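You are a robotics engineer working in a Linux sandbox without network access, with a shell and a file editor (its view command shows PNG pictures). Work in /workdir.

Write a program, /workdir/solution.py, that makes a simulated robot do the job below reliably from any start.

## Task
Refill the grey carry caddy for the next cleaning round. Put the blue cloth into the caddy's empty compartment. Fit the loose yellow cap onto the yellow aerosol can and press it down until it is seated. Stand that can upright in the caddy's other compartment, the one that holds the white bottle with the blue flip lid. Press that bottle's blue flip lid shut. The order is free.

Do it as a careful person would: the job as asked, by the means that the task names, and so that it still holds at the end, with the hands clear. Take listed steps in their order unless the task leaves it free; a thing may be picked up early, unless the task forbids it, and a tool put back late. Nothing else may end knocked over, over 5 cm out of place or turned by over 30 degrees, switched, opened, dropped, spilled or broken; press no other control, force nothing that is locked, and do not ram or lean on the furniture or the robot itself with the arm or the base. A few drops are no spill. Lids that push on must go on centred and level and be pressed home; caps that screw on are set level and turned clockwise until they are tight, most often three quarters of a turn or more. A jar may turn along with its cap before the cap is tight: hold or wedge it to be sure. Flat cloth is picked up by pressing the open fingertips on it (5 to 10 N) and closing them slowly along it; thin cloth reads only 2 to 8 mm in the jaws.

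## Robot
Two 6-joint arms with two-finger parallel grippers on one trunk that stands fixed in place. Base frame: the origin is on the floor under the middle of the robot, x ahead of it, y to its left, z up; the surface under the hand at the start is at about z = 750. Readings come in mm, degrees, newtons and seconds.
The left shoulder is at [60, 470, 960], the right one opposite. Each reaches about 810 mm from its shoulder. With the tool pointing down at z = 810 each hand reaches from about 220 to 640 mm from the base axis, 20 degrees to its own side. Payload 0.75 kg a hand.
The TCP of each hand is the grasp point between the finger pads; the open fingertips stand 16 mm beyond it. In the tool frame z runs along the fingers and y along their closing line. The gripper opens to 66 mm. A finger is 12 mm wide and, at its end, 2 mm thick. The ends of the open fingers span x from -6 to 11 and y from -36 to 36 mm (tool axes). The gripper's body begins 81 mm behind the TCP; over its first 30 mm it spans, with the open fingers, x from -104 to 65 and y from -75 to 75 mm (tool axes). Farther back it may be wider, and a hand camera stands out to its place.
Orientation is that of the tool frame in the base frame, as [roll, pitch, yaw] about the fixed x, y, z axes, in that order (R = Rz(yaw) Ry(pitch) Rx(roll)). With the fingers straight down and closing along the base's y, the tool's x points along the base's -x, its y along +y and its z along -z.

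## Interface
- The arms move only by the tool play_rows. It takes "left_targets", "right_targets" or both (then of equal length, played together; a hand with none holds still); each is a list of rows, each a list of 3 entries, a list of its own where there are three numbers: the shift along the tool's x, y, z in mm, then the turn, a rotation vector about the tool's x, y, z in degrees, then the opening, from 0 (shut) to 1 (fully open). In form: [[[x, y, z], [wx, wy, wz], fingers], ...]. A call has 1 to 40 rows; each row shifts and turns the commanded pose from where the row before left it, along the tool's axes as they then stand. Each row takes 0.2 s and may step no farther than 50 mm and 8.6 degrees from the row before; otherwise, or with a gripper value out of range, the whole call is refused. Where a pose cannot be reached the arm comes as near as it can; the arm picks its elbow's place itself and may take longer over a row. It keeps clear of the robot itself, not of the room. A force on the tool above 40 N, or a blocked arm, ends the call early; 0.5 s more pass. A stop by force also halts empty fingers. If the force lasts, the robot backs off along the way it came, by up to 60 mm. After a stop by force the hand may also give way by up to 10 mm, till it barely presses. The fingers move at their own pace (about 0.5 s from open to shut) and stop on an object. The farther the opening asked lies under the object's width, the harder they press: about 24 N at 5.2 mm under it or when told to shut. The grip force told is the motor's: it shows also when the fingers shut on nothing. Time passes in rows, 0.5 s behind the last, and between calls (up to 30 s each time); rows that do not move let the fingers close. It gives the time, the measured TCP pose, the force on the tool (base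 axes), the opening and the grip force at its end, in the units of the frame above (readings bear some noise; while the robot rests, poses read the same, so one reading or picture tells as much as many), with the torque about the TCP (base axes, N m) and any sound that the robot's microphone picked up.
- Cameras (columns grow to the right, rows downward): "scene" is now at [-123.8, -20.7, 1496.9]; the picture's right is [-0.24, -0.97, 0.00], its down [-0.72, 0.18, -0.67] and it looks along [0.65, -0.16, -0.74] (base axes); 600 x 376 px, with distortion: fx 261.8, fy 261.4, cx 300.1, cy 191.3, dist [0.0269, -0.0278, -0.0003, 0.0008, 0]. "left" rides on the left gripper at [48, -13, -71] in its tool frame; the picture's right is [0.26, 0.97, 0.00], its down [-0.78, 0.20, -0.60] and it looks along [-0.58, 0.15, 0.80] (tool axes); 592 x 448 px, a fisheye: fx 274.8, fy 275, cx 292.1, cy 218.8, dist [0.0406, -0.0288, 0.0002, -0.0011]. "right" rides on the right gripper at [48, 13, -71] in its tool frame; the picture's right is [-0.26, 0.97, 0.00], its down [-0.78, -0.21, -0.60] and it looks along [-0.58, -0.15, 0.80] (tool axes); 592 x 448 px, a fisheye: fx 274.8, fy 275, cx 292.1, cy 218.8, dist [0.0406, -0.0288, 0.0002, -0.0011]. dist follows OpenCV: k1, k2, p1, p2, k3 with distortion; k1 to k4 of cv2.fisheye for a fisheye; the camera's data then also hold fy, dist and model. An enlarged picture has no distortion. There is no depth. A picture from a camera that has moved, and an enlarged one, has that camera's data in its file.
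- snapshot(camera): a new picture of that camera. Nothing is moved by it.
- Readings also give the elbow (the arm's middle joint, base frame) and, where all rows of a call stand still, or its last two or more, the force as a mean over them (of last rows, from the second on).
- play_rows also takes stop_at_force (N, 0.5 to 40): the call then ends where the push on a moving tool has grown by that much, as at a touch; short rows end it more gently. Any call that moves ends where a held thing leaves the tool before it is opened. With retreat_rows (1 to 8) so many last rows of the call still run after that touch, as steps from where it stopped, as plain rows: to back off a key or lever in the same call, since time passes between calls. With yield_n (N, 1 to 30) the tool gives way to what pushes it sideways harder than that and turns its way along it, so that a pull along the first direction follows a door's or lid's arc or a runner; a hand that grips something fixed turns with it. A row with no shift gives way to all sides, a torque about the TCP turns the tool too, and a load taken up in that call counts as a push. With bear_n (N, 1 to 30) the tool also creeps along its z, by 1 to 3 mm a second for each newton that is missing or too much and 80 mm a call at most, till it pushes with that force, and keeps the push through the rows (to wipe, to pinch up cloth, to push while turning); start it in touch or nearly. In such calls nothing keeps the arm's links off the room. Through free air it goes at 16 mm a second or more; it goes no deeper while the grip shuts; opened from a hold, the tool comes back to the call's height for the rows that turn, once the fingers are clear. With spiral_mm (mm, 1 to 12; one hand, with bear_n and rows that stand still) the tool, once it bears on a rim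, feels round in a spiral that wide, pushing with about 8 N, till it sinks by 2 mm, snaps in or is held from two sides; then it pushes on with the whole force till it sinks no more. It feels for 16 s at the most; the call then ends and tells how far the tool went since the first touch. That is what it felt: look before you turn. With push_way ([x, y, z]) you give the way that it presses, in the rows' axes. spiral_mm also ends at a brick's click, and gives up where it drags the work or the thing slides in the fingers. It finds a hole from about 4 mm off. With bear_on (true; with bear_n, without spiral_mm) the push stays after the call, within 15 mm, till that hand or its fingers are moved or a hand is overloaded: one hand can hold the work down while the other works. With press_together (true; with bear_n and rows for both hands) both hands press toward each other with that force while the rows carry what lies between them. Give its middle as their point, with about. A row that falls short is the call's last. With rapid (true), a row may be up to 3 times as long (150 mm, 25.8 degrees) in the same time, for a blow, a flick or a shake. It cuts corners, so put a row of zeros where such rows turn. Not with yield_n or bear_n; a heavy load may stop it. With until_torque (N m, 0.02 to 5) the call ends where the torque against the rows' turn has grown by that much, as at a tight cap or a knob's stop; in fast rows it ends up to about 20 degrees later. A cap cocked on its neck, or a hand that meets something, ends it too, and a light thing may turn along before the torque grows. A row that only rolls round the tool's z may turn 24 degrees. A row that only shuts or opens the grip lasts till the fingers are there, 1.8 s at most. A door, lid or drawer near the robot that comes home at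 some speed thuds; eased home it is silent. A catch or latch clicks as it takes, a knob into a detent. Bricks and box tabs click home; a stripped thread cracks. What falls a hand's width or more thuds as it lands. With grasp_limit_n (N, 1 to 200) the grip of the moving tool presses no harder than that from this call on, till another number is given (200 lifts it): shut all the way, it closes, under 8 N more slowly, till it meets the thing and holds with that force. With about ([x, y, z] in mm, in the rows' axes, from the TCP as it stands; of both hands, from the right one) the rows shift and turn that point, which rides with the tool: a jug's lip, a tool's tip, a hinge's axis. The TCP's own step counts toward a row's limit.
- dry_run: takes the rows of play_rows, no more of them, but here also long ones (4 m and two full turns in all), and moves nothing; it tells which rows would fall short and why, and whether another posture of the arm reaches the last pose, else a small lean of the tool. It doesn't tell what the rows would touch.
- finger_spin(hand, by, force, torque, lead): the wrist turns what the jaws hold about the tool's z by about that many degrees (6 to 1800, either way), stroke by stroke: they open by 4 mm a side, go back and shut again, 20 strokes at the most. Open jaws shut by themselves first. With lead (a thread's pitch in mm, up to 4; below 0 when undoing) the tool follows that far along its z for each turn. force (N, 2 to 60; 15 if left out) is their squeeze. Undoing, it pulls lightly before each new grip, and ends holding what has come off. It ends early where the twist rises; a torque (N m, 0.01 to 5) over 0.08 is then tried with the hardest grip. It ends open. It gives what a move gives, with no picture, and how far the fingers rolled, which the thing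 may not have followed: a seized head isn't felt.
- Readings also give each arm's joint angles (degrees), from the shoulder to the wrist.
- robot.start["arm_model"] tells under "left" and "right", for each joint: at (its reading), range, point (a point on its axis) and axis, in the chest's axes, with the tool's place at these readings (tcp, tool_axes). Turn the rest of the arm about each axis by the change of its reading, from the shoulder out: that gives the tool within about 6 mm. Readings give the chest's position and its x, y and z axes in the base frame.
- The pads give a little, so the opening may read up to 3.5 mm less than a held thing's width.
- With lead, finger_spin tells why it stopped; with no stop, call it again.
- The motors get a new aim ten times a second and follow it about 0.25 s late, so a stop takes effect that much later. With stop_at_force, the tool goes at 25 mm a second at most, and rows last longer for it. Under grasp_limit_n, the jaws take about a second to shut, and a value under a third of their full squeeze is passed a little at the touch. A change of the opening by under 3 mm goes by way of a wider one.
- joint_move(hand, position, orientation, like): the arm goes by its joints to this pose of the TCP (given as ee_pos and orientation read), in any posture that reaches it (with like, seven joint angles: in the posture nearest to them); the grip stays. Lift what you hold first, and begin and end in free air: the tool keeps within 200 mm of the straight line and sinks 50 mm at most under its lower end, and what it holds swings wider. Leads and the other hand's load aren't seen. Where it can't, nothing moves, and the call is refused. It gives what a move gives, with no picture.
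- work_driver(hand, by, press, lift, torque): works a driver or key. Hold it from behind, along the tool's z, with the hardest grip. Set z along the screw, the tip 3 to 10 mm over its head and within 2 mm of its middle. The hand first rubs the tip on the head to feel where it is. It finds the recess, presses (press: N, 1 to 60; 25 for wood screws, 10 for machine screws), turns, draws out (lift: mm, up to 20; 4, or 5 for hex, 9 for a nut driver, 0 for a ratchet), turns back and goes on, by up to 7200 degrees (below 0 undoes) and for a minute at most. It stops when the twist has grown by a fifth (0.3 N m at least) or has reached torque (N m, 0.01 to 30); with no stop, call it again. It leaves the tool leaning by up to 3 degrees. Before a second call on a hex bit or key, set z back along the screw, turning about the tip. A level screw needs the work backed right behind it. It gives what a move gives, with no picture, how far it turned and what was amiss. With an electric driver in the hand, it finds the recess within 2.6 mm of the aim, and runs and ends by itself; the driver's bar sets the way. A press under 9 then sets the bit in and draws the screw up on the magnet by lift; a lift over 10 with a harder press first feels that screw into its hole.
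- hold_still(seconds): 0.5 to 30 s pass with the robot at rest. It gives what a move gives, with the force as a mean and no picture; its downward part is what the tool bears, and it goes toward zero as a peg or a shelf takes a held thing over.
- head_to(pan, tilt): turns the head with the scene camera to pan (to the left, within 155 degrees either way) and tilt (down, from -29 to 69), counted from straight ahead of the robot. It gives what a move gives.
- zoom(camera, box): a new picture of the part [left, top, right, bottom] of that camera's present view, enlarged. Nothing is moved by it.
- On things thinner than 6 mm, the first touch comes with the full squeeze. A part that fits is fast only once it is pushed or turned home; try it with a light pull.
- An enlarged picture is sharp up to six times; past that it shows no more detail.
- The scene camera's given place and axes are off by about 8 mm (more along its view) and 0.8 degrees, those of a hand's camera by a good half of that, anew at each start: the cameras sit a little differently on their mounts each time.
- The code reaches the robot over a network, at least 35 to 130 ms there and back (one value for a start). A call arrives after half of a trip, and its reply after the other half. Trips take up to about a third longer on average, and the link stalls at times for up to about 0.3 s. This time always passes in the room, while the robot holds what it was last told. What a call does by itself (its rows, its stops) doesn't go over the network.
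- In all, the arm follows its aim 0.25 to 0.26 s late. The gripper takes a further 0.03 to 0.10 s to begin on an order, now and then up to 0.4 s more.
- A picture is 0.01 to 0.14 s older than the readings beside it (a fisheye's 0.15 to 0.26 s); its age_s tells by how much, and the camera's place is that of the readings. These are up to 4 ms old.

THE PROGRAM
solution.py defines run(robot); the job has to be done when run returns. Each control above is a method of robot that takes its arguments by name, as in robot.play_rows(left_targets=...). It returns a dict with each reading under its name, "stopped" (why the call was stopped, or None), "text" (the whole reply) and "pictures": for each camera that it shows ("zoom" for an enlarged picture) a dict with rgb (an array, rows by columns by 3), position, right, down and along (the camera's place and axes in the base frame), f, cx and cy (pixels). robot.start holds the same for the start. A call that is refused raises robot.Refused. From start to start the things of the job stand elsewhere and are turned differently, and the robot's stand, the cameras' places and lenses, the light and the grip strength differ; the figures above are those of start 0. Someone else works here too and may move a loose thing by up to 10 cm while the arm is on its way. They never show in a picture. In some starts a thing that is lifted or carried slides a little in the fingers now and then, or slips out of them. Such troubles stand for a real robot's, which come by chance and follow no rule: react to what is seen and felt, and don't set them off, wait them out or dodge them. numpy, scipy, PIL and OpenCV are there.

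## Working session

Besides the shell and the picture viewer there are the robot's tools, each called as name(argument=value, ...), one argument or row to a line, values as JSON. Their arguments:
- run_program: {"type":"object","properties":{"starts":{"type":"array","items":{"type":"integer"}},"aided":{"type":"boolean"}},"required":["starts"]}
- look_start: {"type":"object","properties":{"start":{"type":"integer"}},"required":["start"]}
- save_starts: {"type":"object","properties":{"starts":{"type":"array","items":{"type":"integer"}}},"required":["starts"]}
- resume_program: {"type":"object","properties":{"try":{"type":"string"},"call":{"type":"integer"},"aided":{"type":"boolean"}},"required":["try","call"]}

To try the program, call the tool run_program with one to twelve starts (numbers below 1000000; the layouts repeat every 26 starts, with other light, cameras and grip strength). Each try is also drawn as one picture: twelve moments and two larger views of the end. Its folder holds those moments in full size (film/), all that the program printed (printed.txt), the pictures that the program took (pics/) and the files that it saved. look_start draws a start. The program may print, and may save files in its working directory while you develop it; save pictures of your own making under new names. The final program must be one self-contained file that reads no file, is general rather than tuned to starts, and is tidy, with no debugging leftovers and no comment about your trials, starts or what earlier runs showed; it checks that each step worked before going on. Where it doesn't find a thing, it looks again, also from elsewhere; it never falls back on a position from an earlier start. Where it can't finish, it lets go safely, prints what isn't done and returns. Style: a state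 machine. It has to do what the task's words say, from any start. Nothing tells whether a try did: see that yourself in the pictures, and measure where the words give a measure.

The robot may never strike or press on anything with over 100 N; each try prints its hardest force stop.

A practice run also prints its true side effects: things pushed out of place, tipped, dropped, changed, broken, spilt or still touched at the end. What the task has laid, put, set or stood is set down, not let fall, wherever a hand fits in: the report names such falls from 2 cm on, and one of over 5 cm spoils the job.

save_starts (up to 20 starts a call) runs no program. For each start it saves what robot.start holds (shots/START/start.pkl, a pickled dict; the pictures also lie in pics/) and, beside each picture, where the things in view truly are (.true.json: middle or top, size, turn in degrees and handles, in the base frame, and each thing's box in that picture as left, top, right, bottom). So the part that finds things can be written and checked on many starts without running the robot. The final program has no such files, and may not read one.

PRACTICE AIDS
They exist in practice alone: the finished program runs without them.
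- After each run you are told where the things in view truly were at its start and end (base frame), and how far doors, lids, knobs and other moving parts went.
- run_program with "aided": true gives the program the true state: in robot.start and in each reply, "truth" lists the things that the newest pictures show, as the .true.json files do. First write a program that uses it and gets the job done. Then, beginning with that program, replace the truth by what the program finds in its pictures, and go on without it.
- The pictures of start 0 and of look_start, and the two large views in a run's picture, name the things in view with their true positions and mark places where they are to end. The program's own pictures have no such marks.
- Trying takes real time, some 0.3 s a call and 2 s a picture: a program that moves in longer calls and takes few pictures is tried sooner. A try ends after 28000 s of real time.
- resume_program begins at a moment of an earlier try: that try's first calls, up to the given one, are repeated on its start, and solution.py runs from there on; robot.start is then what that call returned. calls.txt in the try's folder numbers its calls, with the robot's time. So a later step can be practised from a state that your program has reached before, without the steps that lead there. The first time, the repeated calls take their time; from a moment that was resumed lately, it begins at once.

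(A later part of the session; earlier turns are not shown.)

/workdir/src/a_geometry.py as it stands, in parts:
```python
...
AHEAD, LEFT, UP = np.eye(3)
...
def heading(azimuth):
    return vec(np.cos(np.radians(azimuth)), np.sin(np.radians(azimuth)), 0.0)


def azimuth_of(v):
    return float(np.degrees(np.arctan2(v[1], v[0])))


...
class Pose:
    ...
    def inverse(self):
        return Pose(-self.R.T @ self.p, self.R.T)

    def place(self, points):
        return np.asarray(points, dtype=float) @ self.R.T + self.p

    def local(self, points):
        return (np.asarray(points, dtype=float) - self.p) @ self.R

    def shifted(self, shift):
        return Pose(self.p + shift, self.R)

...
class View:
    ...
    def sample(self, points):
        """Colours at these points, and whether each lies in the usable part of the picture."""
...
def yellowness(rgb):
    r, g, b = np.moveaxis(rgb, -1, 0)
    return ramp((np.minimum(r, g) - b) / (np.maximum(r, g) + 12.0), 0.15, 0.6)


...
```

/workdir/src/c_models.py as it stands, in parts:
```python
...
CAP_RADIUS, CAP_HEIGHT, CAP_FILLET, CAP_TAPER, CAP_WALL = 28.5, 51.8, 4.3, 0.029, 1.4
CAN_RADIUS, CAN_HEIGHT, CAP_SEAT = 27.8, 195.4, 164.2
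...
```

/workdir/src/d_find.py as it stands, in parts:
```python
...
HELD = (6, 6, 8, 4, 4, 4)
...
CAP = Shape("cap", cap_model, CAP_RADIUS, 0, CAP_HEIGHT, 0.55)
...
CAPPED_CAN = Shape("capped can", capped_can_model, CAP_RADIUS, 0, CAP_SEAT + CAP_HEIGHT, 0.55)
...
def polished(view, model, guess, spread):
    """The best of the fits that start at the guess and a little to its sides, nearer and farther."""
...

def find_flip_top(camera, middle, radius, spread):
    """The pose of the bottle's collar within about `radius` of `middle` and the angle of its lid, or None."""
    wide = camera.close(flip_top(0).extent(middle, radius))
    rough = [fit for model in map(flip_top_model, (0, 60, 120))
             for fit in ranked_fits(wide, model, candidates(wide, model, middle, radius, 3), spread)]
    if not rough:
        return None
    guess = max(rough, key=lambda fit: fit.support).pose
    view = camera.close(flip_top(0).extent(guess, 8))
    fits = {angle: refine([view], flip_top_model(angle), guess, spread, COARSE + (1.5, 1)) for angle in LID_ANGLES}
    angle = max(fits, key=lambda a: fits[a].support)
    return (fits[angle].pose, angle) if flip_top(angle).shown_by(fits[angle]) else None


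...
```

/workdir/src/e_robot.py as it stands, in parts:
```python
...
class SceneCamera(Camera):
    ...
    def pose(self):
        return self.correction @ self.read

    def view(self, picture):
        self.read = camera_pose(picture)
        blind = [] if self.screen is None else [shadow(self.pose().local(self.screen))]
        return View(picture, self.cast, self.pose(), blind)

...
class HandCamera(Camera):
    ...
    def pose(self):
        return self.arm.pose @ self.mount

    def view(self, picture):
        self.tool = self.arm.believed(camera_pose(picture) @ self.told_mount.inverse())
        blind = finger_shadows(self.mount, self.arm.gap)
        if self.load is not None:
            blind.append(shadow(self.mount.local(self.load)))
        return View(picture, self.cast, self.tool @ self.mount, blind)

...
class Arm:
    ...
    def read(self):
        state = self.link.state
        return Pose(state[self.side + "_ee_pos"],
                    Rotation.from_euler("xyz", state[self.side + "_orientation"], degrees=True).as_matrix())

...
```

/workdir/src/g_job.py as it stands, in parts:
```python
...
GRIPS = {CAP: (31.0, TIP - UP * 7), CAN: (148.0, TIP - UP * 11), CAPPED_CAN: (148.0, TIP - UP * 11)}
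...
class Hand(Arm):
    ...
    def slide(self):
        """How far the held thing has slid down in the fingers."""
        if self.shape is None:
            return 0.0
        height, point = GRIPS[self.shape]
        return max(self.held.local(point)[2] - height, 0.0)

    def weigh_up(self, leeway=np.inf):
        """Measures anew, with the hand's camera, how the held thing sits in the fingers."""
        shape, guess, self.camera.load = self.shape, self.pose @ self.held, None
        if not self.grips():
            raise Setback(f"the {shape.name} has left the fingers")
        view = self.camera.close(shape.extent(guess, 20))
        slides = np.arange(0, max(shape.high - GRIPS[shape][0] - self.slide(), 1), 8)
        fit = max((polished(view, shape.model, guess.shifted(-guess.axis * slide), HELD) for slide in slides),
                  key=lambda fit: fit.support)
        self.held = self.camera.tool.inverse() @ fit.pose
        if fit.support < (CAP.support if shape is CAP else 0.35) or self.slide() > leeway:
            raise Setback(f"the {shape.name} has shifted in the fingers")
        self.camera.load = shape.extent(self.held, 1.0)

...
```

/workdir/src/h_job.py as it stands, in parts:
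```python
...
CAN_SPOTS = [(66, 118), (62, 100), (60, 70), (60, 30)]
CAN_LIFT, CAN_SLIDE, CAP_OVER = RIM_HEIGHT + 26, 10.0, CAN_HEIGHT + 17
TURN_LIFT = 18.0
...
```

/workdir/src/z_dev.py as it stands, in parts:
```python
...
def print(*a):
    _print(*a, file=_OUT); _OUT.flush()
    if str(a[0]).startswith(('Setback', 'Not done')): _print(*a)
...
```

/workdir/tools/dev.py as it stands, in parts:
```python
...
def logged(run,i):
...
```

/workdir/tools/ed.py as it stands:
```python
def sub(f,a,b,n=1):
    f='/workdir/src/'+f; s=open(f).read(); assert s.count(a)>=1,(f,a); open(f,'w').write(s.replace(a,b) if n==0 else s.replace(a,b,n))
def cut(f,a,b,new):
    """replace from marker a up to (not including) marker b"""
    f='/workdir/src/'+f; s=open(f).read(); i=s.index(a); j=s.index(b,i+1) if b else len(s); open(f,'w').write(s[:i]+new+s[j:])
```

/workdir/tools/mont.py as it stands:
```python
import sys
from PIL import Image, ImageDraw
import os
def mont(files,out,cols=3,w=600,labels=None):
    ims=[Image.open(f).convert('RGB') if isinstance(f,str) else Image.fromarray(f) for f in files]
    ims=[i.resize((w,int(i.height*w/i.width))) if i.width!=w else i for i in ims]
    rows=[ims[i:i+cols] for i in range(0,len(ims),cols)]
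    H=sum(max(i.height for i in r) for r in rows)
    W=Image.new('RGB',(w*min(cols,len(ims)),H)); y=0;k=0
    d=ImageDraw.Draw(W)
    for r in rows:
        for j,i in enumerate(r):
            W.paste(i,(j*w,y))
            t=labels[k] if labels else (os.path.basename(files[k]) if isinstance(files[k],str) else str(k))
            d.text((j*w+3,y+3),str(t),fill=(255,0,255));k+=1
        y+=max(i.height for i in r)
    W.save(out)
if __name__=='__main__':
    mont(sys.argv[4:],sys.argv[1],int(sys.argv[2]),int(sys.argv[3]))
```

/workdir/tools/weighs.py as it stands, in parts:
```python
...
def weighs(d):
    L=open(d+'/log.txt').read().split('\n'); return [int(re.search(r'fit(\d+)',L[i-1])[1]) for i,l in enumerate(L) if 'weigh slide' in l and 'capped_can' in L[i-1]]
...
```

```bash
cd /workdir && cat tools/t20.py; cat tools/dev.py; cat tools/weighs.py; cat tools/brief.py; cat tools/ed.py
```

```text
exec(open('/workdir/tools/dev.py').read())
from weighs import weighs
import os,re
def profile(v,g,S):
    a=facing(g.local(v.pose.p),CAP_RADIUS)[0]
    ring=np.array([heading(np.degrees(a)+k) for k in (-30,-15,0,15,30)])*CAP_RADIUS
    def yel(lo,hi,s): 
        rgb,seen=v.sample(g.place(ring[:,None]+UP*(np.arange(lo,hi,2.)-s)[:,None])); return yellowness(rgb).mean()
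    return np.array([yel(186,212,s)-yel(218,244,s) for s in S])
for d in sorted(glob.glob('/workdir/runs/027*')):
    run=os.path.basename(d); L=open(d+'/log.txt').read()
    for k,i in enumerate(weighs(d)):
        vs,g,f=logged(run,i); v=vs[0]; S=np.arange(-60,66,2.)
        out=[]
        for model in (capped_can_model,lambda e: seated_cap_model(e)[-2:-1],None):
            sc=np.array([np.mean([outline_scores(v,model,g.shifted(-g.axis*s),np.zeros((1,3)),w)[0] for w in (4,8,14)]) for s in S]) if model else profile(v,g,S)
            b=np.argmax(sc); out.append('%4.0f %.2f/%.2f'%(S[b],sc[b],sc[np.abs(S-S[b])>16].max()))
        print(run,k,'fit moved %3.0f'%((g.p-f.p)@g.axis),' | '.join(out))
import pickle,sys,json,glob,time
sys.path.insert(0,'/workdir/tools')
from mont import mont
for f in sorted(glob.glob('/workdir/src/[a-y]_*.py')): exec(compile(open(f).read(),f,'exec'))
np.set_printoptions(suppress=True,linewidth=200,precision=2)
def draw(view,items,gain=1.3,reach=1.5):
    im=np.ascontiguousarray(np.clip(view.rgb*gain,0,255).astype(np.uint8))
    im[view.usable==0]=im[view.usable==0]//2+np.array([40,0,0],np.uint8)
    for model,pose in items:
        eye=pose.local(view.pose.p); o=Outline(eye,model(eye))
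        off,st,seen,px=find_edges(view,pose,o,reach)
        for (u,v),a,s,k,p in zip(view.project(pose.place(o.points)),off,st,seen,px):
            ok=abs(a)<max(.7,1.6*p) and s>.096
            if abs(u)<5000 and abs(v)<5000: cv2.circle(im,(int(u*16),int(v*16)),24,(0,255,0) if ok and k else (255,0,0) if k else (0,100,255),-1,cv2.LINE_AA,4)
    return im
def search(view,model,pose,radius,step,width):
    g=level_grid(radius,step); s=outline_scores(view,model,pose,g,width); return pose.shifted(g[np.argmax(s)]),s.max()
def toolpose(r,h): return Pose(r[h+'_ee_pos'],Rotation.from_euler('xyz',r[h+'_orientation'],degrees=True).as_matrix())
def bundle(groups,shape,sig,reaches=(4,3,2,1.5,1,1),psig=(20,20,20,5,5,5),verbose=True):
    """groups: list of dict(views, pose (world->group frame, fitted), items(shape)->[(model,localpose)])"""
    names=list(shape); th=np.array([shape[k] for k in names],float); th0=th.copy(); S=np.array([sig[k] for k in names])
    G=len(groups); n=len(th)
    for reach in reaches:
        J=[];O=[];W=[];N=[]
        for gi,g in enumerate(groups):
            for v in g['views']:
                for k,(model,lp) in enumerate(g['items'](dict(zip(names,th)),v)):
                    pose=g['pose']@lp; eye=pose.local(v.pose.p); o=Outline(eye,model(eye))
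                    off,st,seen,px=find_edges(v,pose,o,reach)
                    P=pose.place(o.points); A=o.across@pose.R.T
                    j=np.zeros((len(P),n+6*G)); j[:,n+6*gi:n+6*gi+6]=np.hstack([A,np.radians(np.cross(P-g['pose'].p,A))])
                    for a in range(n):
                        for d in (1e-3,-1e-3):
                            t2=th.copy(); t2[a]+=d
                            m2,lp2=g['items'](dict(zip(names,t2)),v)[k]; p2=g['pose']@lp2; o2=Outline(p2.local(v.pose.p),m2(p2.local(v.pose.p)))
                            if len(o2.points)==len(P): j[:,a]=np.sum((p2.place(o2.points)-P)*A,1)/d; break
                    J.append(j);O.append(off);W.append(np.clip(st/.12-.3,0,1)*seen);N.append(np.maximum(.8*px,.1))
        J,O,W,N=map(np.concatenate,(J,O,W,N))
        K=np.r_[1/S**2,np.tile(1/np.array(psig)**2,G)]; dr=np.r_[th-th0,np.zeros(6*G)]; mv=np.zeros(n+6*G)
        for wd in (1.2,.9,.7,.5,.5):
            e=(O-J@mv)/np.maximum(wd*reach,2.5*N); w=W*np.maximum(1-e*e,0)**2/N**2
            H=(J.T*w)@J+np.diag(K); mv=np.linalg.solve(H,(J.T*w)@O-K*dr)
        th+=mv[:n]
        for gi,g in enumerate(groups):
            m=mv[n+6*gi:n+6*gi+6]; g['pose']=Pose(g['pose'].p+m[:3],turn(m[3:])@g['pose'].R)
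    if verbose: print({k:'%.3f+-%.2f'%(a,b) for k,a,b in zip(names,th,np.sqrt(np.diag(np.linalg.inv(H))))},'inl',np.mean(np.abs(O-J@mv)[W>0]<2*N[W>0]).round(2))
    return dict(zip(names,th))
MOUNT={h:Pose(vec(48,12.7*s,-71.2),pickle.load(open('/workdir/view/mount.pkl','rb'))[h][1]) for h,s in(('left',-1),('right',1))}
def calib(h,pics,gap=66):
    vs=[View(p) for p in pics]
    for v in vs: v.pose=MOUNT[h]
    g=np.array([(x,y,z) for x in range(-12,13) for y in range(-9,10) for z in range(-14,15,2)],float)
    sc=outline_scores(vs[0],fingers_model(gap),Pose((0,0,0)),g,1.)
    f=refine(vs,fingers_model(gap),Pose(g[np.argmax(sc)]),(6,6,6,.4,.4,.4),reaches=(3,2,1,1,.6),prior=Pose((0,0,0)))
    return f.pose.inverse()@MOUNT[h]
def handview(l,mount):
    h=l['cam']; v=View(l['pic']); v.tool=v.pose@MOUNT[h].inverse(); v.pose=v.tool@mount; v.blind=finger_shadows(mount,l['r'][h+'_finger_gap']); return v
def withq(q,f):
    def m(eye):
        globals().update(q); return f(eye)
    return m
def start(s):
    d=pickle.load(open(f'/workdir/shots/{s}/start.pkl','rb')); T={}
    for c in ['scene','left','right']:
        for t in json.load(open(f'/workdir/shots/{s}/pics/000_{c}.true.json'))['things']:
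            if t['name']=='lid' and t['size'][0]<50: continue
            T[t['name']]=t
    cad=vec(*T['carry caddy']['centre'][:2],750)
    return d,dict(caddy=cad,cap=cad+[-20,360,0],can=vec(*T['furniture polish can']['centre'][:2],750),cloth=vec(*T['cleaning cloth']['centre']),collar=vec(*T['cream cleaner']['centre'][:2],959.3))
_FITS={}
def logged(run,i):
    if run not in _FITS: _FITS[run]=pickle.load(open(sorted(glob.glob('/workdir/runs/%s*'%run))[-1]+'/fits.pkl','rb'))
    f=_FITS[run][i]; vs=[]
    for v in f['views']:
        w=View.__new__(View); w.lens=Lens.__new__(Lens); w.lens.__dict__.update(v['view']['lens']); w.rgb=v['view']['rgb'].astype(np.float32); w.blind=v['view']['blind']; w.pose=Pose(*v['pose'])
        w.usable=np.ones(w.rgb.shape[:2],np.uint8)
        if w.lens.model=='fisheye':
            r,c=np.indices(w.usable.shape); w.usable[np.hypot(c-w.lens.centre[0],r-w.lens.centre[1])>1.09*w.lens.focal[0]]=0
        vs.append(w)
    return vs,Pose(*f['start']),Pose(*f['fit'])
def unpack(d):
    w=View.__new__(View); w.__dict__.update(d); w.lens=Lens.__new__(Lens); w.lens.__dict__.update(d['lens']); w.pose=Pose(*d['pose']); w.rgb=d['rgb'].astype(np.float32); return w
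import sys,pickle,glob,cv2,re,numpy as np
sys.path.insert(0,'/workdir/tools')
from mont import mont
def weighs(d):
    L=open(d+'/log.txt').read().split('\n'); return [int(re.search(r'fit(\d+)',L[i-1])[1]) for i,l in enumerate(L) if 'weigh slide' in l and 'capped_can' in L[i-1]]
if __name__=='__main__':
  ims=[];lab=[]
  for a in sys.argv[1:]:
    run,ks=a.split(':'); d='/workdir/runs/'+run; F=pickle.load(open(d+'/fits.pkl','rb')); W=weighs(d)
    for k in ks.split(','):
        f=F[W[int(k)]]; v=f['views'][-1]
        im=np.ascontiguousarray(np.clip(v['view']['rgb']*1.3,0,255).astype(np.uint8))
        for (u,w),ok,s in zip(v['uv'],v['ok'],v['seen']):
            if abs(u)<5000 and abs(w)<5000: cv2.circle(im,(int(u*16),int(w*16)),26,(0,255,0) if ok and s else (255,0,0) if s else (0,100,255),-1,cv2.LINE_AA,4)
        ims.append(im); lab.append('%s %s %.2f'%(run,k,f['support']))
  mont(ims,'/workdir/view/a.png',3,560,lab)
import sys,glob,re
for d in sorted(glob.glob('/workdir/runs/%s*'%sys.argv[1])):
    L=open(d+'/log.txt').read().split('\n'); st=''; out=[]; mx=0; sups={}
    for i,l in enumerate(L):
        if l.startswith('=='): st=l.split()[1]
        m=re.search(r'F \[(.*?)\]',l)
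        if m: mx=max(mx,sum(float(v)**2 for v in m[1].split())**.5)
        if '!!' in l: out.append('%s:%s F%s'%(st,l.split('!! ')[1][2:-2][:150],m[1]))
        if l.startswith(('Setback','Not done','Traceback')): out.append(l)
        if 'TRUE carry' in l or 'TRUE cream' in l:
            if st not in('','survey'): out.append(st+':'+' '.join(l.split()[1:]))
        m=re.search(r'fit\d+ (close|calib) (\w+) .* sup ([\d.]+)',l)
        if m and not st.startswith(('check','survey')): sups[st[:9]+'/'+m[2]]=min(sups.get(st[:9]+'/'+m[2],1),float(m[3]))
    print(d.split('/')[-1],'maxF %.0f'%mx,'|',' | '.join(out))
    print('     low:',{k:v for k,v in sups.items() if v<0.66})
def sub(f,a,b,n=1):
    f='/workdir/src/'+f; s=open(f).read(); assert s.count(a)>=1,(f,a); open(f,'w').write(s.replace(a,b) if n==0 else s.replace(a,b,n))
def cut(f,a,b,new):
    """replace from marker a up to (not including) marker b"""
    f='/workdir/src/'+f; s=open(f).read(); i=s.index(a); j=s.index(b,i+1) if b else len(s); open(f,'w').write(s[:i]+new+s[j:])
```

```bash
cd /workdir && python3 tools/t20.py; python3 tools/weighs.py 027_start48:0,1,2,3 027_start61:0,1 027_start58:0,1,2
```

```text
027_start48 0 fit moved  -1    4 0.49/0.44 |    4 0.93/0.69 |    4 0.77/0.43
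027_start48 1 fit moved   1    0 0.51/0.46 |    2 0.87/0.68 |    4 0.76/0.48
027_start48 2 fit moved  -1   24 0.38/0.26 |   20 0.64/0.31 |   18 0.48/0.20
027_start48 3 fit moved  -0   20 0.36/0.29 |   20 0.64/0.32 |   16 0.47/0.16
027_start49 0 fit moved   3   -2 0.52/0.44 |   20 0.78/0.73 |    4 0.70/0.49
027_start49 1 fit moved  -1   -4 0.46/0.39 |   22 0.77/0.75 |    6 0.61/0.50
027_start49 2 fit moved  -0    0 0.45/0.38 |   20 0.76/0.72 |    6 0.61/0.51
027_start49 3 fit moved  -0    0 0.45/0.37 |   20 0.77/0.72 |    6 0.61/0.51
027_start55 0 fit moved  25   -6 0.51/0.45 |    4 0.80/0.70 |    4 0.56/0.39
027_start55 1 fit moved  -6  -30 0.51/0.42 |  -22 0.79/0.73 |  -22 0.56/0.35
027_start55 2 fit moved  -1   -4 0.50/0.42 |    4 0.78/0.70 |    4 0.55/0.36
027_start55 3 fit moved  51   -6 0.52/0.43 |    2 0.75/0.69 |    6 0.56/0.38
027_start55 4 fit moved  -1  -54 0.33/0.29 |  -14 0.61/0.35 |  -18 0.25/0.12
027_start55 5 fit moved  20   -6 0.51/0.43 |    6 0.78/0.73 |    6 0.57/0.39
027_start55 6 fit moved   2  -24 0.50/0.42 |  -16 0.78/0.74 |  -16 0.57/0.39
027_start55 7 fit moved  17   -6 0.51/0.43 |    4 0.76/0.70 |    6 0.54/0.43
027_start55 8 fit moved   2  -26 0.50/0.43 |  -16 0.77/0.71 |  -16 0.57/0.41
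027_start55 9 fit moved   1  -10 0.52/0.45 |    0 0.76/0.69 |    0 0.54/0.38
027_start55 10 fit moved   1   -6 0.49/0.39 |    6 0.74/0.69 |    6 0.55/0.41
027_start55 11 fit moved  -1   -4 0.45/0.36 |    6 0.73/0.71 |    6 0.55/0.43
027_start55 12 fit moved  -1   -4 0.47/0.39 |    6 0.73/0.72 |    6 0.56/0.44
027_start58 0 fit moved  34   36 0.47/0.43 |   36 1.00/0.38 |   38 0.90/0.43
027_start58 1 fit moved  -3    2 0.46/0.42 |    2 1.00/0.61 |    2 0.89/0.39
027_start58 2 fit moved  -1   -2 0.54/0.44 |    6 0.80/0.68 |    6 0.62/0.40
027_start58 3 fit moved   7    4 0.50/0.40 |   12 0.82/0.69 |   12 0.70/0.48
027_start58 4 fit moved  50   -4 0.49/0.39 |    6 0.82/0.70 |    6 0.75/0.44
027_start58 5 fit moved   0    4 0.31/0.30 |  -16 0.42/0.40 |  -60 0.16/0.12
027_start61 0 fit moved  -3   -4 0.51/0.44 |    6 0.79/0.68 |    6 0.56/0.33
027_start61 1 fit moved  55  -16 0.54/0.47 |  -12 0.74/0.66 |   -8 0.58/0.34
027_start61 2 fit moved  -1  -54 0.22/0.21 |  -20 0.54/0.34 |  -16 0.30/0.10
027_start61 3 fit moved  -2   -6 0.52/0.46 |    4 0.79/0.76 |    6 0.57/0.34
027_start61 4 fit moved  51  -10 0.54/0.44 |  -14 0.79/0.66 |   -6 0.61/0.33
027_start61 5 fit moved  -2  -54 0.28/0.24 |  -14 0.64/0.22 |  -18 0.34/0.08
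027_start61 6 fit moved  17   -2 0.51/0.42 |    6 0.79/0.71 |    6 0.57/0.37
027_start61 7 fit moved   6  -26 0.52/0.46 |  -14 0.79/0.73 |  -14 0.57/0.38
027_start61 8 fit moved  -4   -4 0.51/0.45 |    4 0.80/0.73 |    4 0.58/0.41
027_start61 9 fit moved   0   -2 0.53/0.45 |   -4 0.75/0.68 |    6 0.60/0.39
027_start61 10 fit moved  -1    0 0.52/0.43 |   -4 0.75/0.68 |    6 0.58/0.40
027_start61 11 fit moved  -0   -2 0.54/0.45 |    6 0.74/0.67 |    8 0.60/0.39
```

View /workdir/view/a.png

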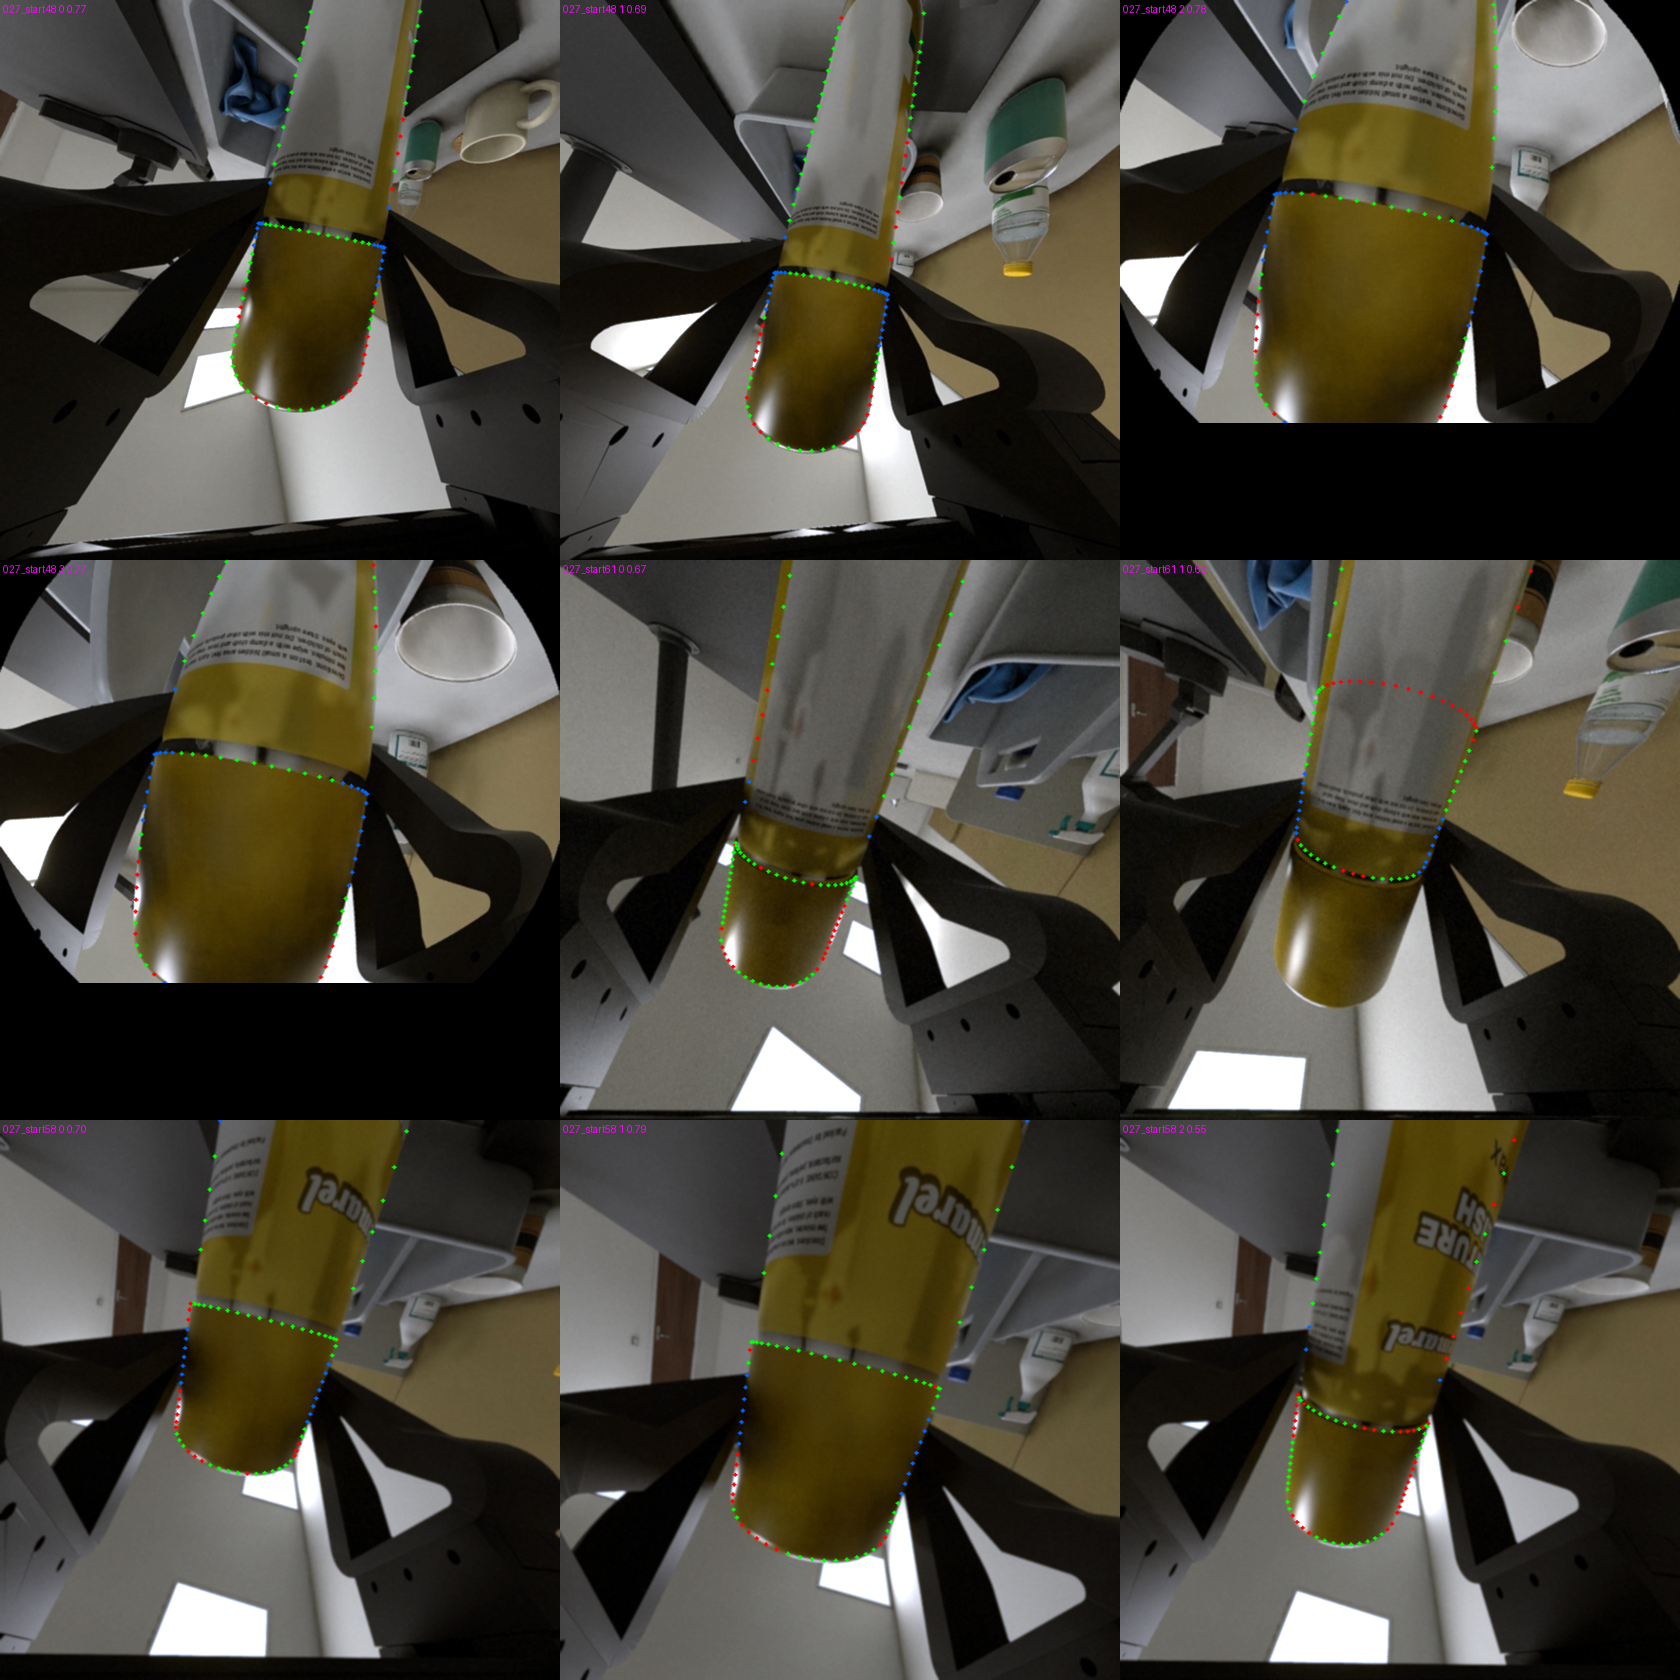

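```bash
cd /workdir && cat > tools/t21.py <<'EOF'
exec(open('/workdir/tools/dev.py').read())
from weighs import weighs
import os,re
def cap_end(view, pose):
    middle = azimuth_of(pose.local(view.pose.p))
    ring = np.array([heading(middle + a) for a in range(-30, 31, 15)])[:, None] * CAP_RADIUS
    shares = []
    for side in (-1, 1):
        rgb, seen = view.sample(pose.place(ring + UP * (CAP_SEAT + CAP_HEIGHT - 6 + side * np.arange(2, 28, 2.0))[:, None]))
        shares.append((yellowness(rgb) * seen).sum() / max(seen.sum(), 10))
    return shares[0] - shares[1]
ims=[];lab=[]
for pat in sys.argv[1:]:
  for d in sorted(glob.glob('/workdir/runs/%s*'%pat)):
    run=os.path.basename(d)
    for k,i in enumerate(weighs(d)):
        vs,g,f=logged(run,i); v=vs[0]; S=np.arange(-60,66,2.)
        sc=np.array([cap_end(v,g.shifted(-g.axis*s)) for s in S]); b=np.argmax(sc)
        t=time.time(); ff=polished(v,capped_can_model,g.shifted(-g.axis*S[b]),HELD); t=time.time()-t
        print(run,k,'old %3.0f'%((g.p-f.p)@g.axis),'profile %3.0f %.2f/%.2f'%(S[b],sc[b],sc[np.abs(S-S[b])>16].max()),'fit %3.0f sup %.2f'%((g.p-ff.pose.p)@g.axis,ff.support),'%.1fs'%t)
EOF
python3 tools/t21.py 027; grep -c "weigh slide" runs/026*/log.txt | head -3
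```

```text
027_start48 0 old  -1 profile  -2 0.71/0.48 fit  -1 sup 0.78 0.6s
027_start48 1 old   1 profile   0 0.70/0.41 fit   1 sup 0.70 0.6s
027_start48 2 old  -1 profile   2 0.75/0.38 fit  -1 sup 0.72 0.6s
027_start48 3 old  -0 profile   6 0.78/0.50 fit  -0 sup 0.77 0.6s
027_start49 0 old   3 profile   0 0.65/0.43 fit  -0 sup 0.54 0.6s
027_start49 1 old  -1 profile   0 0.56/0.48 fit  -1 sup 0.54 0.5s
027_start49 2 old  -0 profile   0 0.55/0.50 fit  -0 sup 0.53 0.5s
027_start49 3 old  -0 profile   0 0.55/0.51 fit  -2 sup 0.54 0.5s
027_start55 0 old  25 profile  -2 0.54/0.34 fit  -0 sup 0.58 0.6s
027_start55 1 old  -6 profile -28 0.55/0.34 fit -28 sup 0.63 0.6s
027_start55 2 old  -1 profile   0 0.53/0.33 fit  -1 sup 0.60 0.6s
027_start55 3 old  51 profile   0 0.55/0.37 fit  -1 sup 0.57 0.6s
027_start55 4 old  -1 profile -48 0.56/0.31 fit -52 sup 0.66 0.7s
027_start55 5 old  20 profile   0 0.55/0.38 fit  -0 sup 0.61 0.6s
027_start55 6 old   2 profile -22 0.54/0.38 fit -23 sup 0.64 0.6s
027_start55 7 old  17 profile  -2 0.50/0.43 fit  -1 sup 0.57 0.5s
027_start55 8 old   2 profile -22 0.55/0.36 fit -21 sup 0.52 0.6s
027_start55 9 old   1 profile  -6 0.54/0.32 fit   1 sup 0.62 0.6s
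027_start55 10 old   1 profile   0 0.53/0.39 fit   1 sup 0.54 0.6s
027_start55 11 old  -1 profile   0 0.52/0.42 fit  -1 sup 0.61 0.6s
027_start55 12 old  -1 profile   0 0.53/0.43 fit  -3 sup 0.55 0.6s
027_start58 0 old  34 profile  32 0.88/0.33 fit  34 sup 0.70 0.6s
027_start58 1 old  -3 profile  -2 0.86/0.32 fit  -3 sup 0.73 0.6s
027_start58 2 old  -1 profile   0 0.58/0.42 fit  -1 sup 0.55 0.5s
027_start58 3 old   7 profile   6 0.64/0.52 fit   7 sup 0.57 0.6s
027_start58 4 old  50 profile   0 0.69/0.45 fit   1 sup 0.51 0.6s
027_start58 5 old   0 profile -38 0.91/0.32 fit -49 sup 0.71 0.6s
027_start61 0 old  -3 profile   0 0.54/0.33 fit  -3 sup 0.68 0.6s
027_start61 1 old  55 profile -12 0.57/0.28 fit   2 sup 0.57 0.7s
027_start61 2 old  -1 profile -32 0.74/0.46 fit -35 sup 0.65 0.6s
027_start61 3 old  -2 profile  -2 0.55/0.36 fit  -2 sup 0.65 0.6s
027_start61 4 old  51 profile  -8 0.60/0.24 fit  -4 sup 0.60 0.5s
027_start61 5 old  -2 profile -38 0.66/0.38 fit -51 sup 0.63 0.6s
027_start61 6 old  17 profile   0 0.55/0.37 fit  -2 sup 0.62 0.6s
027_start61 7 old   6 profile -20 0.55/0.35 fit -18 sup 0.58 0.6s
027_start61 8 old  -4 profile  -2 0.55/0.39 fit  -4 sup 0.70 0.6s
027_start61 9 old   0 profile   0 0.58/0.39 fit   0 sup 0.65 0.6s
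027_start61 10 old  -1 profile   0 0.57/0.40 fit  -1 sup 0.66 0.6s
027_start61 11 old  -0 profile   0 0.58/0.43 fit  -0 sup 0.68 0.6s
runs/026_start57/log.txt:0
runs/026_start58/log.txt:0
runs/026_start59/log.txt:0
```

```bash
cd /workdir && cat > tools/t22.py <<'EOF'
exec(open('/workdir/tools/dev.py').read())
from weighs import weighs
import os,re
def cap_end(view, pose, fn, wa, span, ang):
    middle = azimuth_of(pose.local(view.pose.p))
    ring = np.array([heading(middle + a) for a in np.linspace(-ang,ang,5)])[:, None] * CAP_RADIUS
    shares = []
    for side in (-1, 1):
        rgb, seen = view.sample(pose.place(ring + UP * (CAP_SEAT + CAP_HEIGHT - 6 + side * np.arange(2, span, 2.0))[:, None]))
        shares.append((fn(yellowness(rgb)) * seen).sum() / max(seen.sum(), 10))
    return shares[0] - wa*shares[1]
V=[(lambda y:y,1,28,30),(lambda y:y,2,28,30),(lambda y:np.minimum(2*y,1),1,28,30),(lambda y:np.minimum(2*y,1),1,40,20),(lambda y:y,2,40,20),(lambda y:y,1.5,44,20)]
for pat in sys.argv[1:]:
  for d in sorted(glob.glob('/workdir/runs/%s*'%pat)):
    run=os.path.basename(d)
    for k,i in enumerate(weighs(d)):
        vs,g,f=logged(run,i); v=vs[0]; S=np.arange(-60,66,2.); out=[]
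        for a in V:
            sc=np.array([cap_end(v,g.shifted(-g.axis*s),*a) for s in S]); b=np.argmax(sc)
            out.append('%3.0f %.2f/%5.2f'%(S[b],sc[b],sc[S-S[b]>16].max()))
        print(run[4:],k,' | '.join(out))
EOF
python3 tools/t22.py 027
```

```text
start48 0  -2 0.71/ 0.48 |  -2 0.71/ 0.08 |  -2 0.89/ 0.45 |  -2 0.93/ 0.57 |  -2 0.78/ 0.28 |  -2 0.79/ 0.46
start48 1   0 0.70/ 0.41 |  -4 0.68/ 0.16 |  -4 0.88/ 0.44 |  -4 0.94/ 0.53 |  -4 0.81/ 0.22 |  -4 0.82/ 0.42
start48 2   2 0.75/ 0.29 |   2 0.75/-0.29 |   2 0.92/ 0.15 |   4 0.96/ 0.07 |   4 0.86/-0.57 |   2 0.86/-0.15
start48 3   6 0.78/ 0.14 |   4 0.78/-0.47 |   4 0.95/ 0.10 |   4 0.96/ 0.06 |   4 0.85/-0.58 |   2 0.84/-0.16
start49 0   0 0.65/ 0.43 |  -2 0.65/ 0.05 |  -2 0.78/ 0.45 |  -2 0.78/ 0.67 |  -2 0.70/ 0.32 |  -2 0.73/ 0.50
start49 1   0 0.56/ 0.48 |   0 0.56/ 0.14 |   0 0.79/ 0.49 |   0 0.87/ 0.59 |   0 0.76/ 0.22 |   0 0.78/ 0.40
start49 2   0 0.55/ 0.50 |   0 0.55/ 0.16 |   0 0.79/ 0.52 |   0 0.87/ 0.59 |   0 0.76/ 0.23 |   0 0.78/ 0.41
start49 3   0 0.55/ 0.51 |   0 0.55/ 0.18 |   0 0.78/ 0.53 |   0 0.87/ 0.59 |   0 0.75/ 0.23 |   0 0.77/ 0.41
start55 0  -2 0.54/ 0.34 |  -2 0.54/-0.00 |  -2 0.73/ 0.46 |  -2 0.99/ 0.53 |  -2 0.73/ 0.13 |  -2 0.74/ 0.35
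start55 1 -28 0.55/ 0.34 | -28 0.54/-0.03 | -28 0.78/ 0.42 | -28 0.90/ 0.57 | -28 0.69/ 0.14 | -28 0.71/ 0.35
start55 2   0 0.53/ 0.33 |  -2 0.53/ 0.02 |   0 0.74/ 0.42 |  -2 0.95/ 0.57 |  -2 0.71/ 0.16 |  -2 0.73/ 0.37
start55 3   0 0.55/ 0.37 |   0 0.55/ 0.01 |   0 0.74/ 0.42 |   0 0.83/ 0.51 |   0 0.73/ 0.13 |   0 0.75/ 0.35
start55 4 -48 0.56/ 0.31 | -48 0.56/-0.07 | -48 0.76/ 0.24 | -40 0.86/ 0.11 | -40 0.75/-0.08 | -40 0.77/ 0.02
start55 5   0 0.55/ 0.38 |   0 0.55/ 0.01 |   0 0.80/ 0.43 |   0 0.88/ 0.57 |   0 0.70/ 0.17 |   0 0.72/ 0.38
start55 6 -22 0.54/ 0.38 | -22 0.54/ 0.02 | -22 0.78/ 0.45 | -22 0.90/ 0.59 | -22 0.70/ 0.19 | -22 0.72/ 0.39
start55 7  -2 0.50/ 0.43 |  -2 0.50/ 0.12 |  -2 0.67/ 0.54 |  -2 0.85/ 0.55 |  -2 0.70/ 0.16 |  -2 0.72/ 0.37
start55 8 -22 0.55/ 0.36 | -22 0.55/-0.01 | -22 0.76/ 0.43 | -22 0.87/ 0.57 | -22 0.71/ 0.16 | -22 0.74/ 0.37
start55 9  -6 0.54/ 0.32 |  -6 0.54/-0.03 |  -6 0.76/ 0.41 |  -6 0.85/ 0.57 |  -6 0.69/ 0.15 |  -6 0.71/ 0.36
start55 10   0 0.53/ 0.39 |   0 0.53/ 0.03 |   0 0.71/ 0.43 |   0 0.83/ 0.51 |   0 0.73/ 0.15 |   0 0.75/ 0.37
start55 11   0 0.52/ 0.42 |   0 0.52/ 0.07 |   0 0.72/ 0.46 |   0 0.84/ 0.53 |   0 0.72/ 0.18 |   0 0.75/ 0.39
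start55 12   0 0.53/ 0.43 |   0 0.53/ 0.09 |   0 0.73/ 0.47 |   0 0.85/ 0.54 |   0 0.71/ 0.19 |   0 0.74/ 0.39
start58 0  32 0.88/ 0.33 |  32 0.88/-0.24 |  32 1.00/ 0.33 |  32 0.99/ 0.45 |  32 0.90/ 0.03 |  32 0.90/ 0.29
start58 1  -2 0.86/ 0.29 |  -4 0.86/-0.18 |  -4 1.00/ 0.35 |  -4 0.99/ 0.50 |  -4 0.89/ 0.12 |  -4 0.89/ 0.36
start58 2   0 0.58/ 0.42 |  -2 0.58/ 0.10 |  -2 0.82/ 0.49 |   0 0.89/ 0.56 |   0 0.74/ 0.15 |   0 0.76/ 0.37
start58 3   6 0.64/ 0.52 |   6 0.64/ 0.14 |   6 0.84/ 0.49 |   6 0.89/ 0.58 |   6 0.81/ 0.20 |   6 0.83/ 0.41
start58 4   0 0.69/ 0.45 |   0 0.69/ 0.03 |   0 0.86/ 0.45 |   0 0.90/ 0.62 |   0 0.81/ 0.24 |   0 0.82/ 0.44
start58 5 -38 0.91/ 0.15 | -38 0.91/-0.52 | -34 1.00/ 0.13 | -32 0.99/ 0.13 | -46 0.91/ 0.69 | -50 0.91/ 0.89
start61 0   0 0.54/ 0.33 |   0 0.54/-0.05 |   0 0.78/ 0.42 |  -2 0.94/ 0.59 |  -2 0.70/ 0.17 |   0 0.71/ 0.33
start61 1 -12 0.57/ 0.28 | -12 0.57/-0.09 | -12 0.73/ 0.34 | -10 0.80/ 0.52 | -10 0.73/ 0.12 | -10 0.75/ 0.33
start61 2 -32 0.74/ 0.17 | -34 0.71/ 0.00 | -34 0.89/ 0.16 | -32 0.91/ 0.00 | -32 0.80/ 0.00 | -32 0.81/ 0.00
start61 3  -2 0.55/ 0.36 |  -2 0.55/ 0.01 |  -2 0.77/ 0.46 |  -2 0.93/ 0.59 |  -2 0.72/ 0.18 |  -2 0.73/ 0.38
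start61 4  -8 0.60/ 0.23 | -10 0.60/-0.12 |  -8 0.78/ 0.33 |  -8 0.84/ 0.48 |  -8 0.73/ 0.04 |  -8 0.74/ 0.28
start61 5 -38 0.66/ 0.38 | -38 0.66/ 0.00 | -38 0.88/ 0.26 | -36 0.89/ 0.00 | -36 0.78/ 0.00 | -36 0.79/ 0.00
start61 6   0 0.55/ 0.37 |   0 0.54/-0.00 |   0 0.79/ 0.44 |  -2 0.93/ 0.59 |   0 0.70/ 0.14 |   0 0.72/ 0.36
start61 7 -20 0.55/ 0.35 | -20 0.55/-0.02 | -20 0.79/ 0.43 | -20 0.92/ 0.59 | -20 0.70/ 0.14 | -20 0.72/ 0.36
start61 8  -2 0.55/ 0.39 |  -2 0.55/ 0.04 |  -2 0.77/ 0.48 |  -2 0.98/ 0.55 |  -2 0.74/ 0.16 |  -2 0.76/ 0.37
start61 9   0 0.58/ 0.39 |   0 0.58/ 0.01 |   0 0.77/ 0.42 |   0 0.84/ 0.51 |   0 0.76/ 0.12 |   0 0.78/ 0.35
start61 10   0 0.57/ 0.40 |   0 0.57/ 0.03 |   0 0.77/ 0.43 |   0 0.84/ 0.51 |   0 0.75/ 0.13 |   0 0.77/ 0.35
start61 11   0 0.58/ 0.43 |   0 0.58/ 0.07 |   0 0.77/ 0.47 |   0 0.84/ 0.53 |   0 0.74/ 0.16 |   0 0.76/ 0.37
```

```bash
cd /workdir && python3 - <<'EOF'
import sys; sys.path.insert(0,'tools')
from ed import sub,cut
sub('d_find.py','''def find_flip_top(camera''','''def cap_end(view, pose):
    """How plainly the yellow ends at the top of a capped can in this pose, on the side that faces the camera."""
    middle = azimuth_of(pose.local(view.pose.p))
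    top = np.array([heading(middle + a) for a in range(-30, 31, 15)]) * CAP_RADIUS + UP * (CAPPED_CAN.high - 6)
    shares = []
    for way in (-UP, UP):
        rgb, seen = view.sample(pose.place(top[:, None] + way * np.arange(2.0, 28.0, 2.0)[:, None]))
        shares.append((yellowness(rgb) * seen).sum() / max(seen.sum(), 10))
    return shares[0] - 2 * shares[1]


def find_flip_top(camera''')
cut('g_job.py','''        slides = np.arange(0, max(shape.high''','''        self.held = self.camera.tool.inverse() @ fit.pose
        if fit.support < (CAP''','''        slid = [guess.shifted(guess.axis * (self.slide() - slide)) for slide in np.arange(0, shape.high - GRIPS[shape][0], 2)]
        guesses = [max(slid, key=lambda pose: cap_end(view, pose))] if shape is CAPPED_CAN else [guess] + slid[4::4]
        fit = max((polished(view, shape.model, guess, HELD) for guess in guesses), key=lambda fit: fit.support)
''')
sub('h_job.py','RIM_HEIGHT + 26, 10.0,','RIM_HEIGHT + 26, 14.0,')
EOF
./build.sh dev; cat exp7.py; cat exp8.py; ls runs | tail -30; cat runs/023_start0/calls.txt | head -50
```

```text
def run(robot):
    """drop the cap from the carrying height, again and again while it lands upright"""
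    J = Job(robot)
    for h in (J.right, J.left): h.park()
    J.caddy = J.find_caddy()
    for n in range(3):
        try:
            if J.check_can().__name__ != 'pick_cap': break
            J.pick_cap()
        except Setback as e:
            _print(e); break
        hand = J.left
        rows = [[[0, 0, 0], [0, 0, 0], 0.0]] + [[(hand.read.R.T @ vec(-12, 12, 0)).tolist(), [0, 0, 0], o] for o in (0, 0, 1, 1, 1)]
        hand.opening = 1.0; hand.play(rows); hand.rebase(); hand.held = hand.way_back = hand.camera.load = None
        J.link.call('hold_still', seconds=3)
        hand.park()
        r = J.link.call('snapshot', camera='scene')
        T = [t for t in r['truth'] if t['name'] == 'lid' and max(t['size']) > 50]
        _print(J.link.n, T, J.link.sounds[-2:])
        if not T or T[0].get('tilt', 0) > 10: break
def run(robot):
    import types
    J = Job(robot)
    r = J.link.call('snapshot', camera='scene')
    v = J.scene.view(r['pictures']['scene'])
    pts, rgb, seen = level_map(v, vec(370, 300, 777), 0, 150, 130, 3.0)
    y = cv2.blur(yellowness(rgb) * seen, (13, 13)); c = pts[np.unravel_index(np.argmax(y), y.shape)]
    _print(c)
    J.scene.close(box_corners(c, 60, 60, 40))
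    h = J.left
    for az, tilt, d in ((-30, 10, 260), (-30, 10, 130), (-30, 45, 130), (-110, 45, 130)):
        R = tool_axes(az, tilt)
        h.swing(hand_at(c, R, vec(-60 if d > 200 else 0, 0, d)))
        h.camera.close(box_corners(c, 50, 50, 40))
022_start52
022_start53
022_start54
022_start55
022_start56
023_start0
023_start13
023_start2
023_start4
023_start6
023_start9
024_start0
025_start13
026_start57
026_start58
026_start59
026_start60
026_start61
026_start62
026_start63
026_start64
026_start65
026_start66
026_start67
026_start68
027_start48
027_start49
027_start55
027_start58
027_start61
1 3.0 s play_rows
2 4.2 s play_rows
3 5.4 s head_to
4 5.4 s snapshot
5 6.0 s zoom
6 6.5 s zoom
7 6.8 s zoom
8 7.0 s zoom
9 7.4 s zoom
10 7.7 s zoom
11 8.1 s zoom
12 10.9 s play_rows
13 10.9 s snapshot
14 11.0 s zoom
15 11.4 s zoom
16 12.5 s zoom
17 15.7 s play_rows
18 15.8 s zoom
19 16.0 s zoom
20 18.0 s play_rows
21 19.0 s play_rows
22 19.9 s play_rows
23 20.0 s zoom
24 20.2 s zoom
25 22.2 s play_rows
26 23.2 s play_rows
27 23.2 s zoom
28 24.6 s play_rows
29 25.4 s play_rows
30 29.1 s play_rows
31 29.2 s zoom
32 31.2 s play_rows
33 34.8 s hold_still
34 37.1 s play_rows
35 37.1 s snapshot
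```

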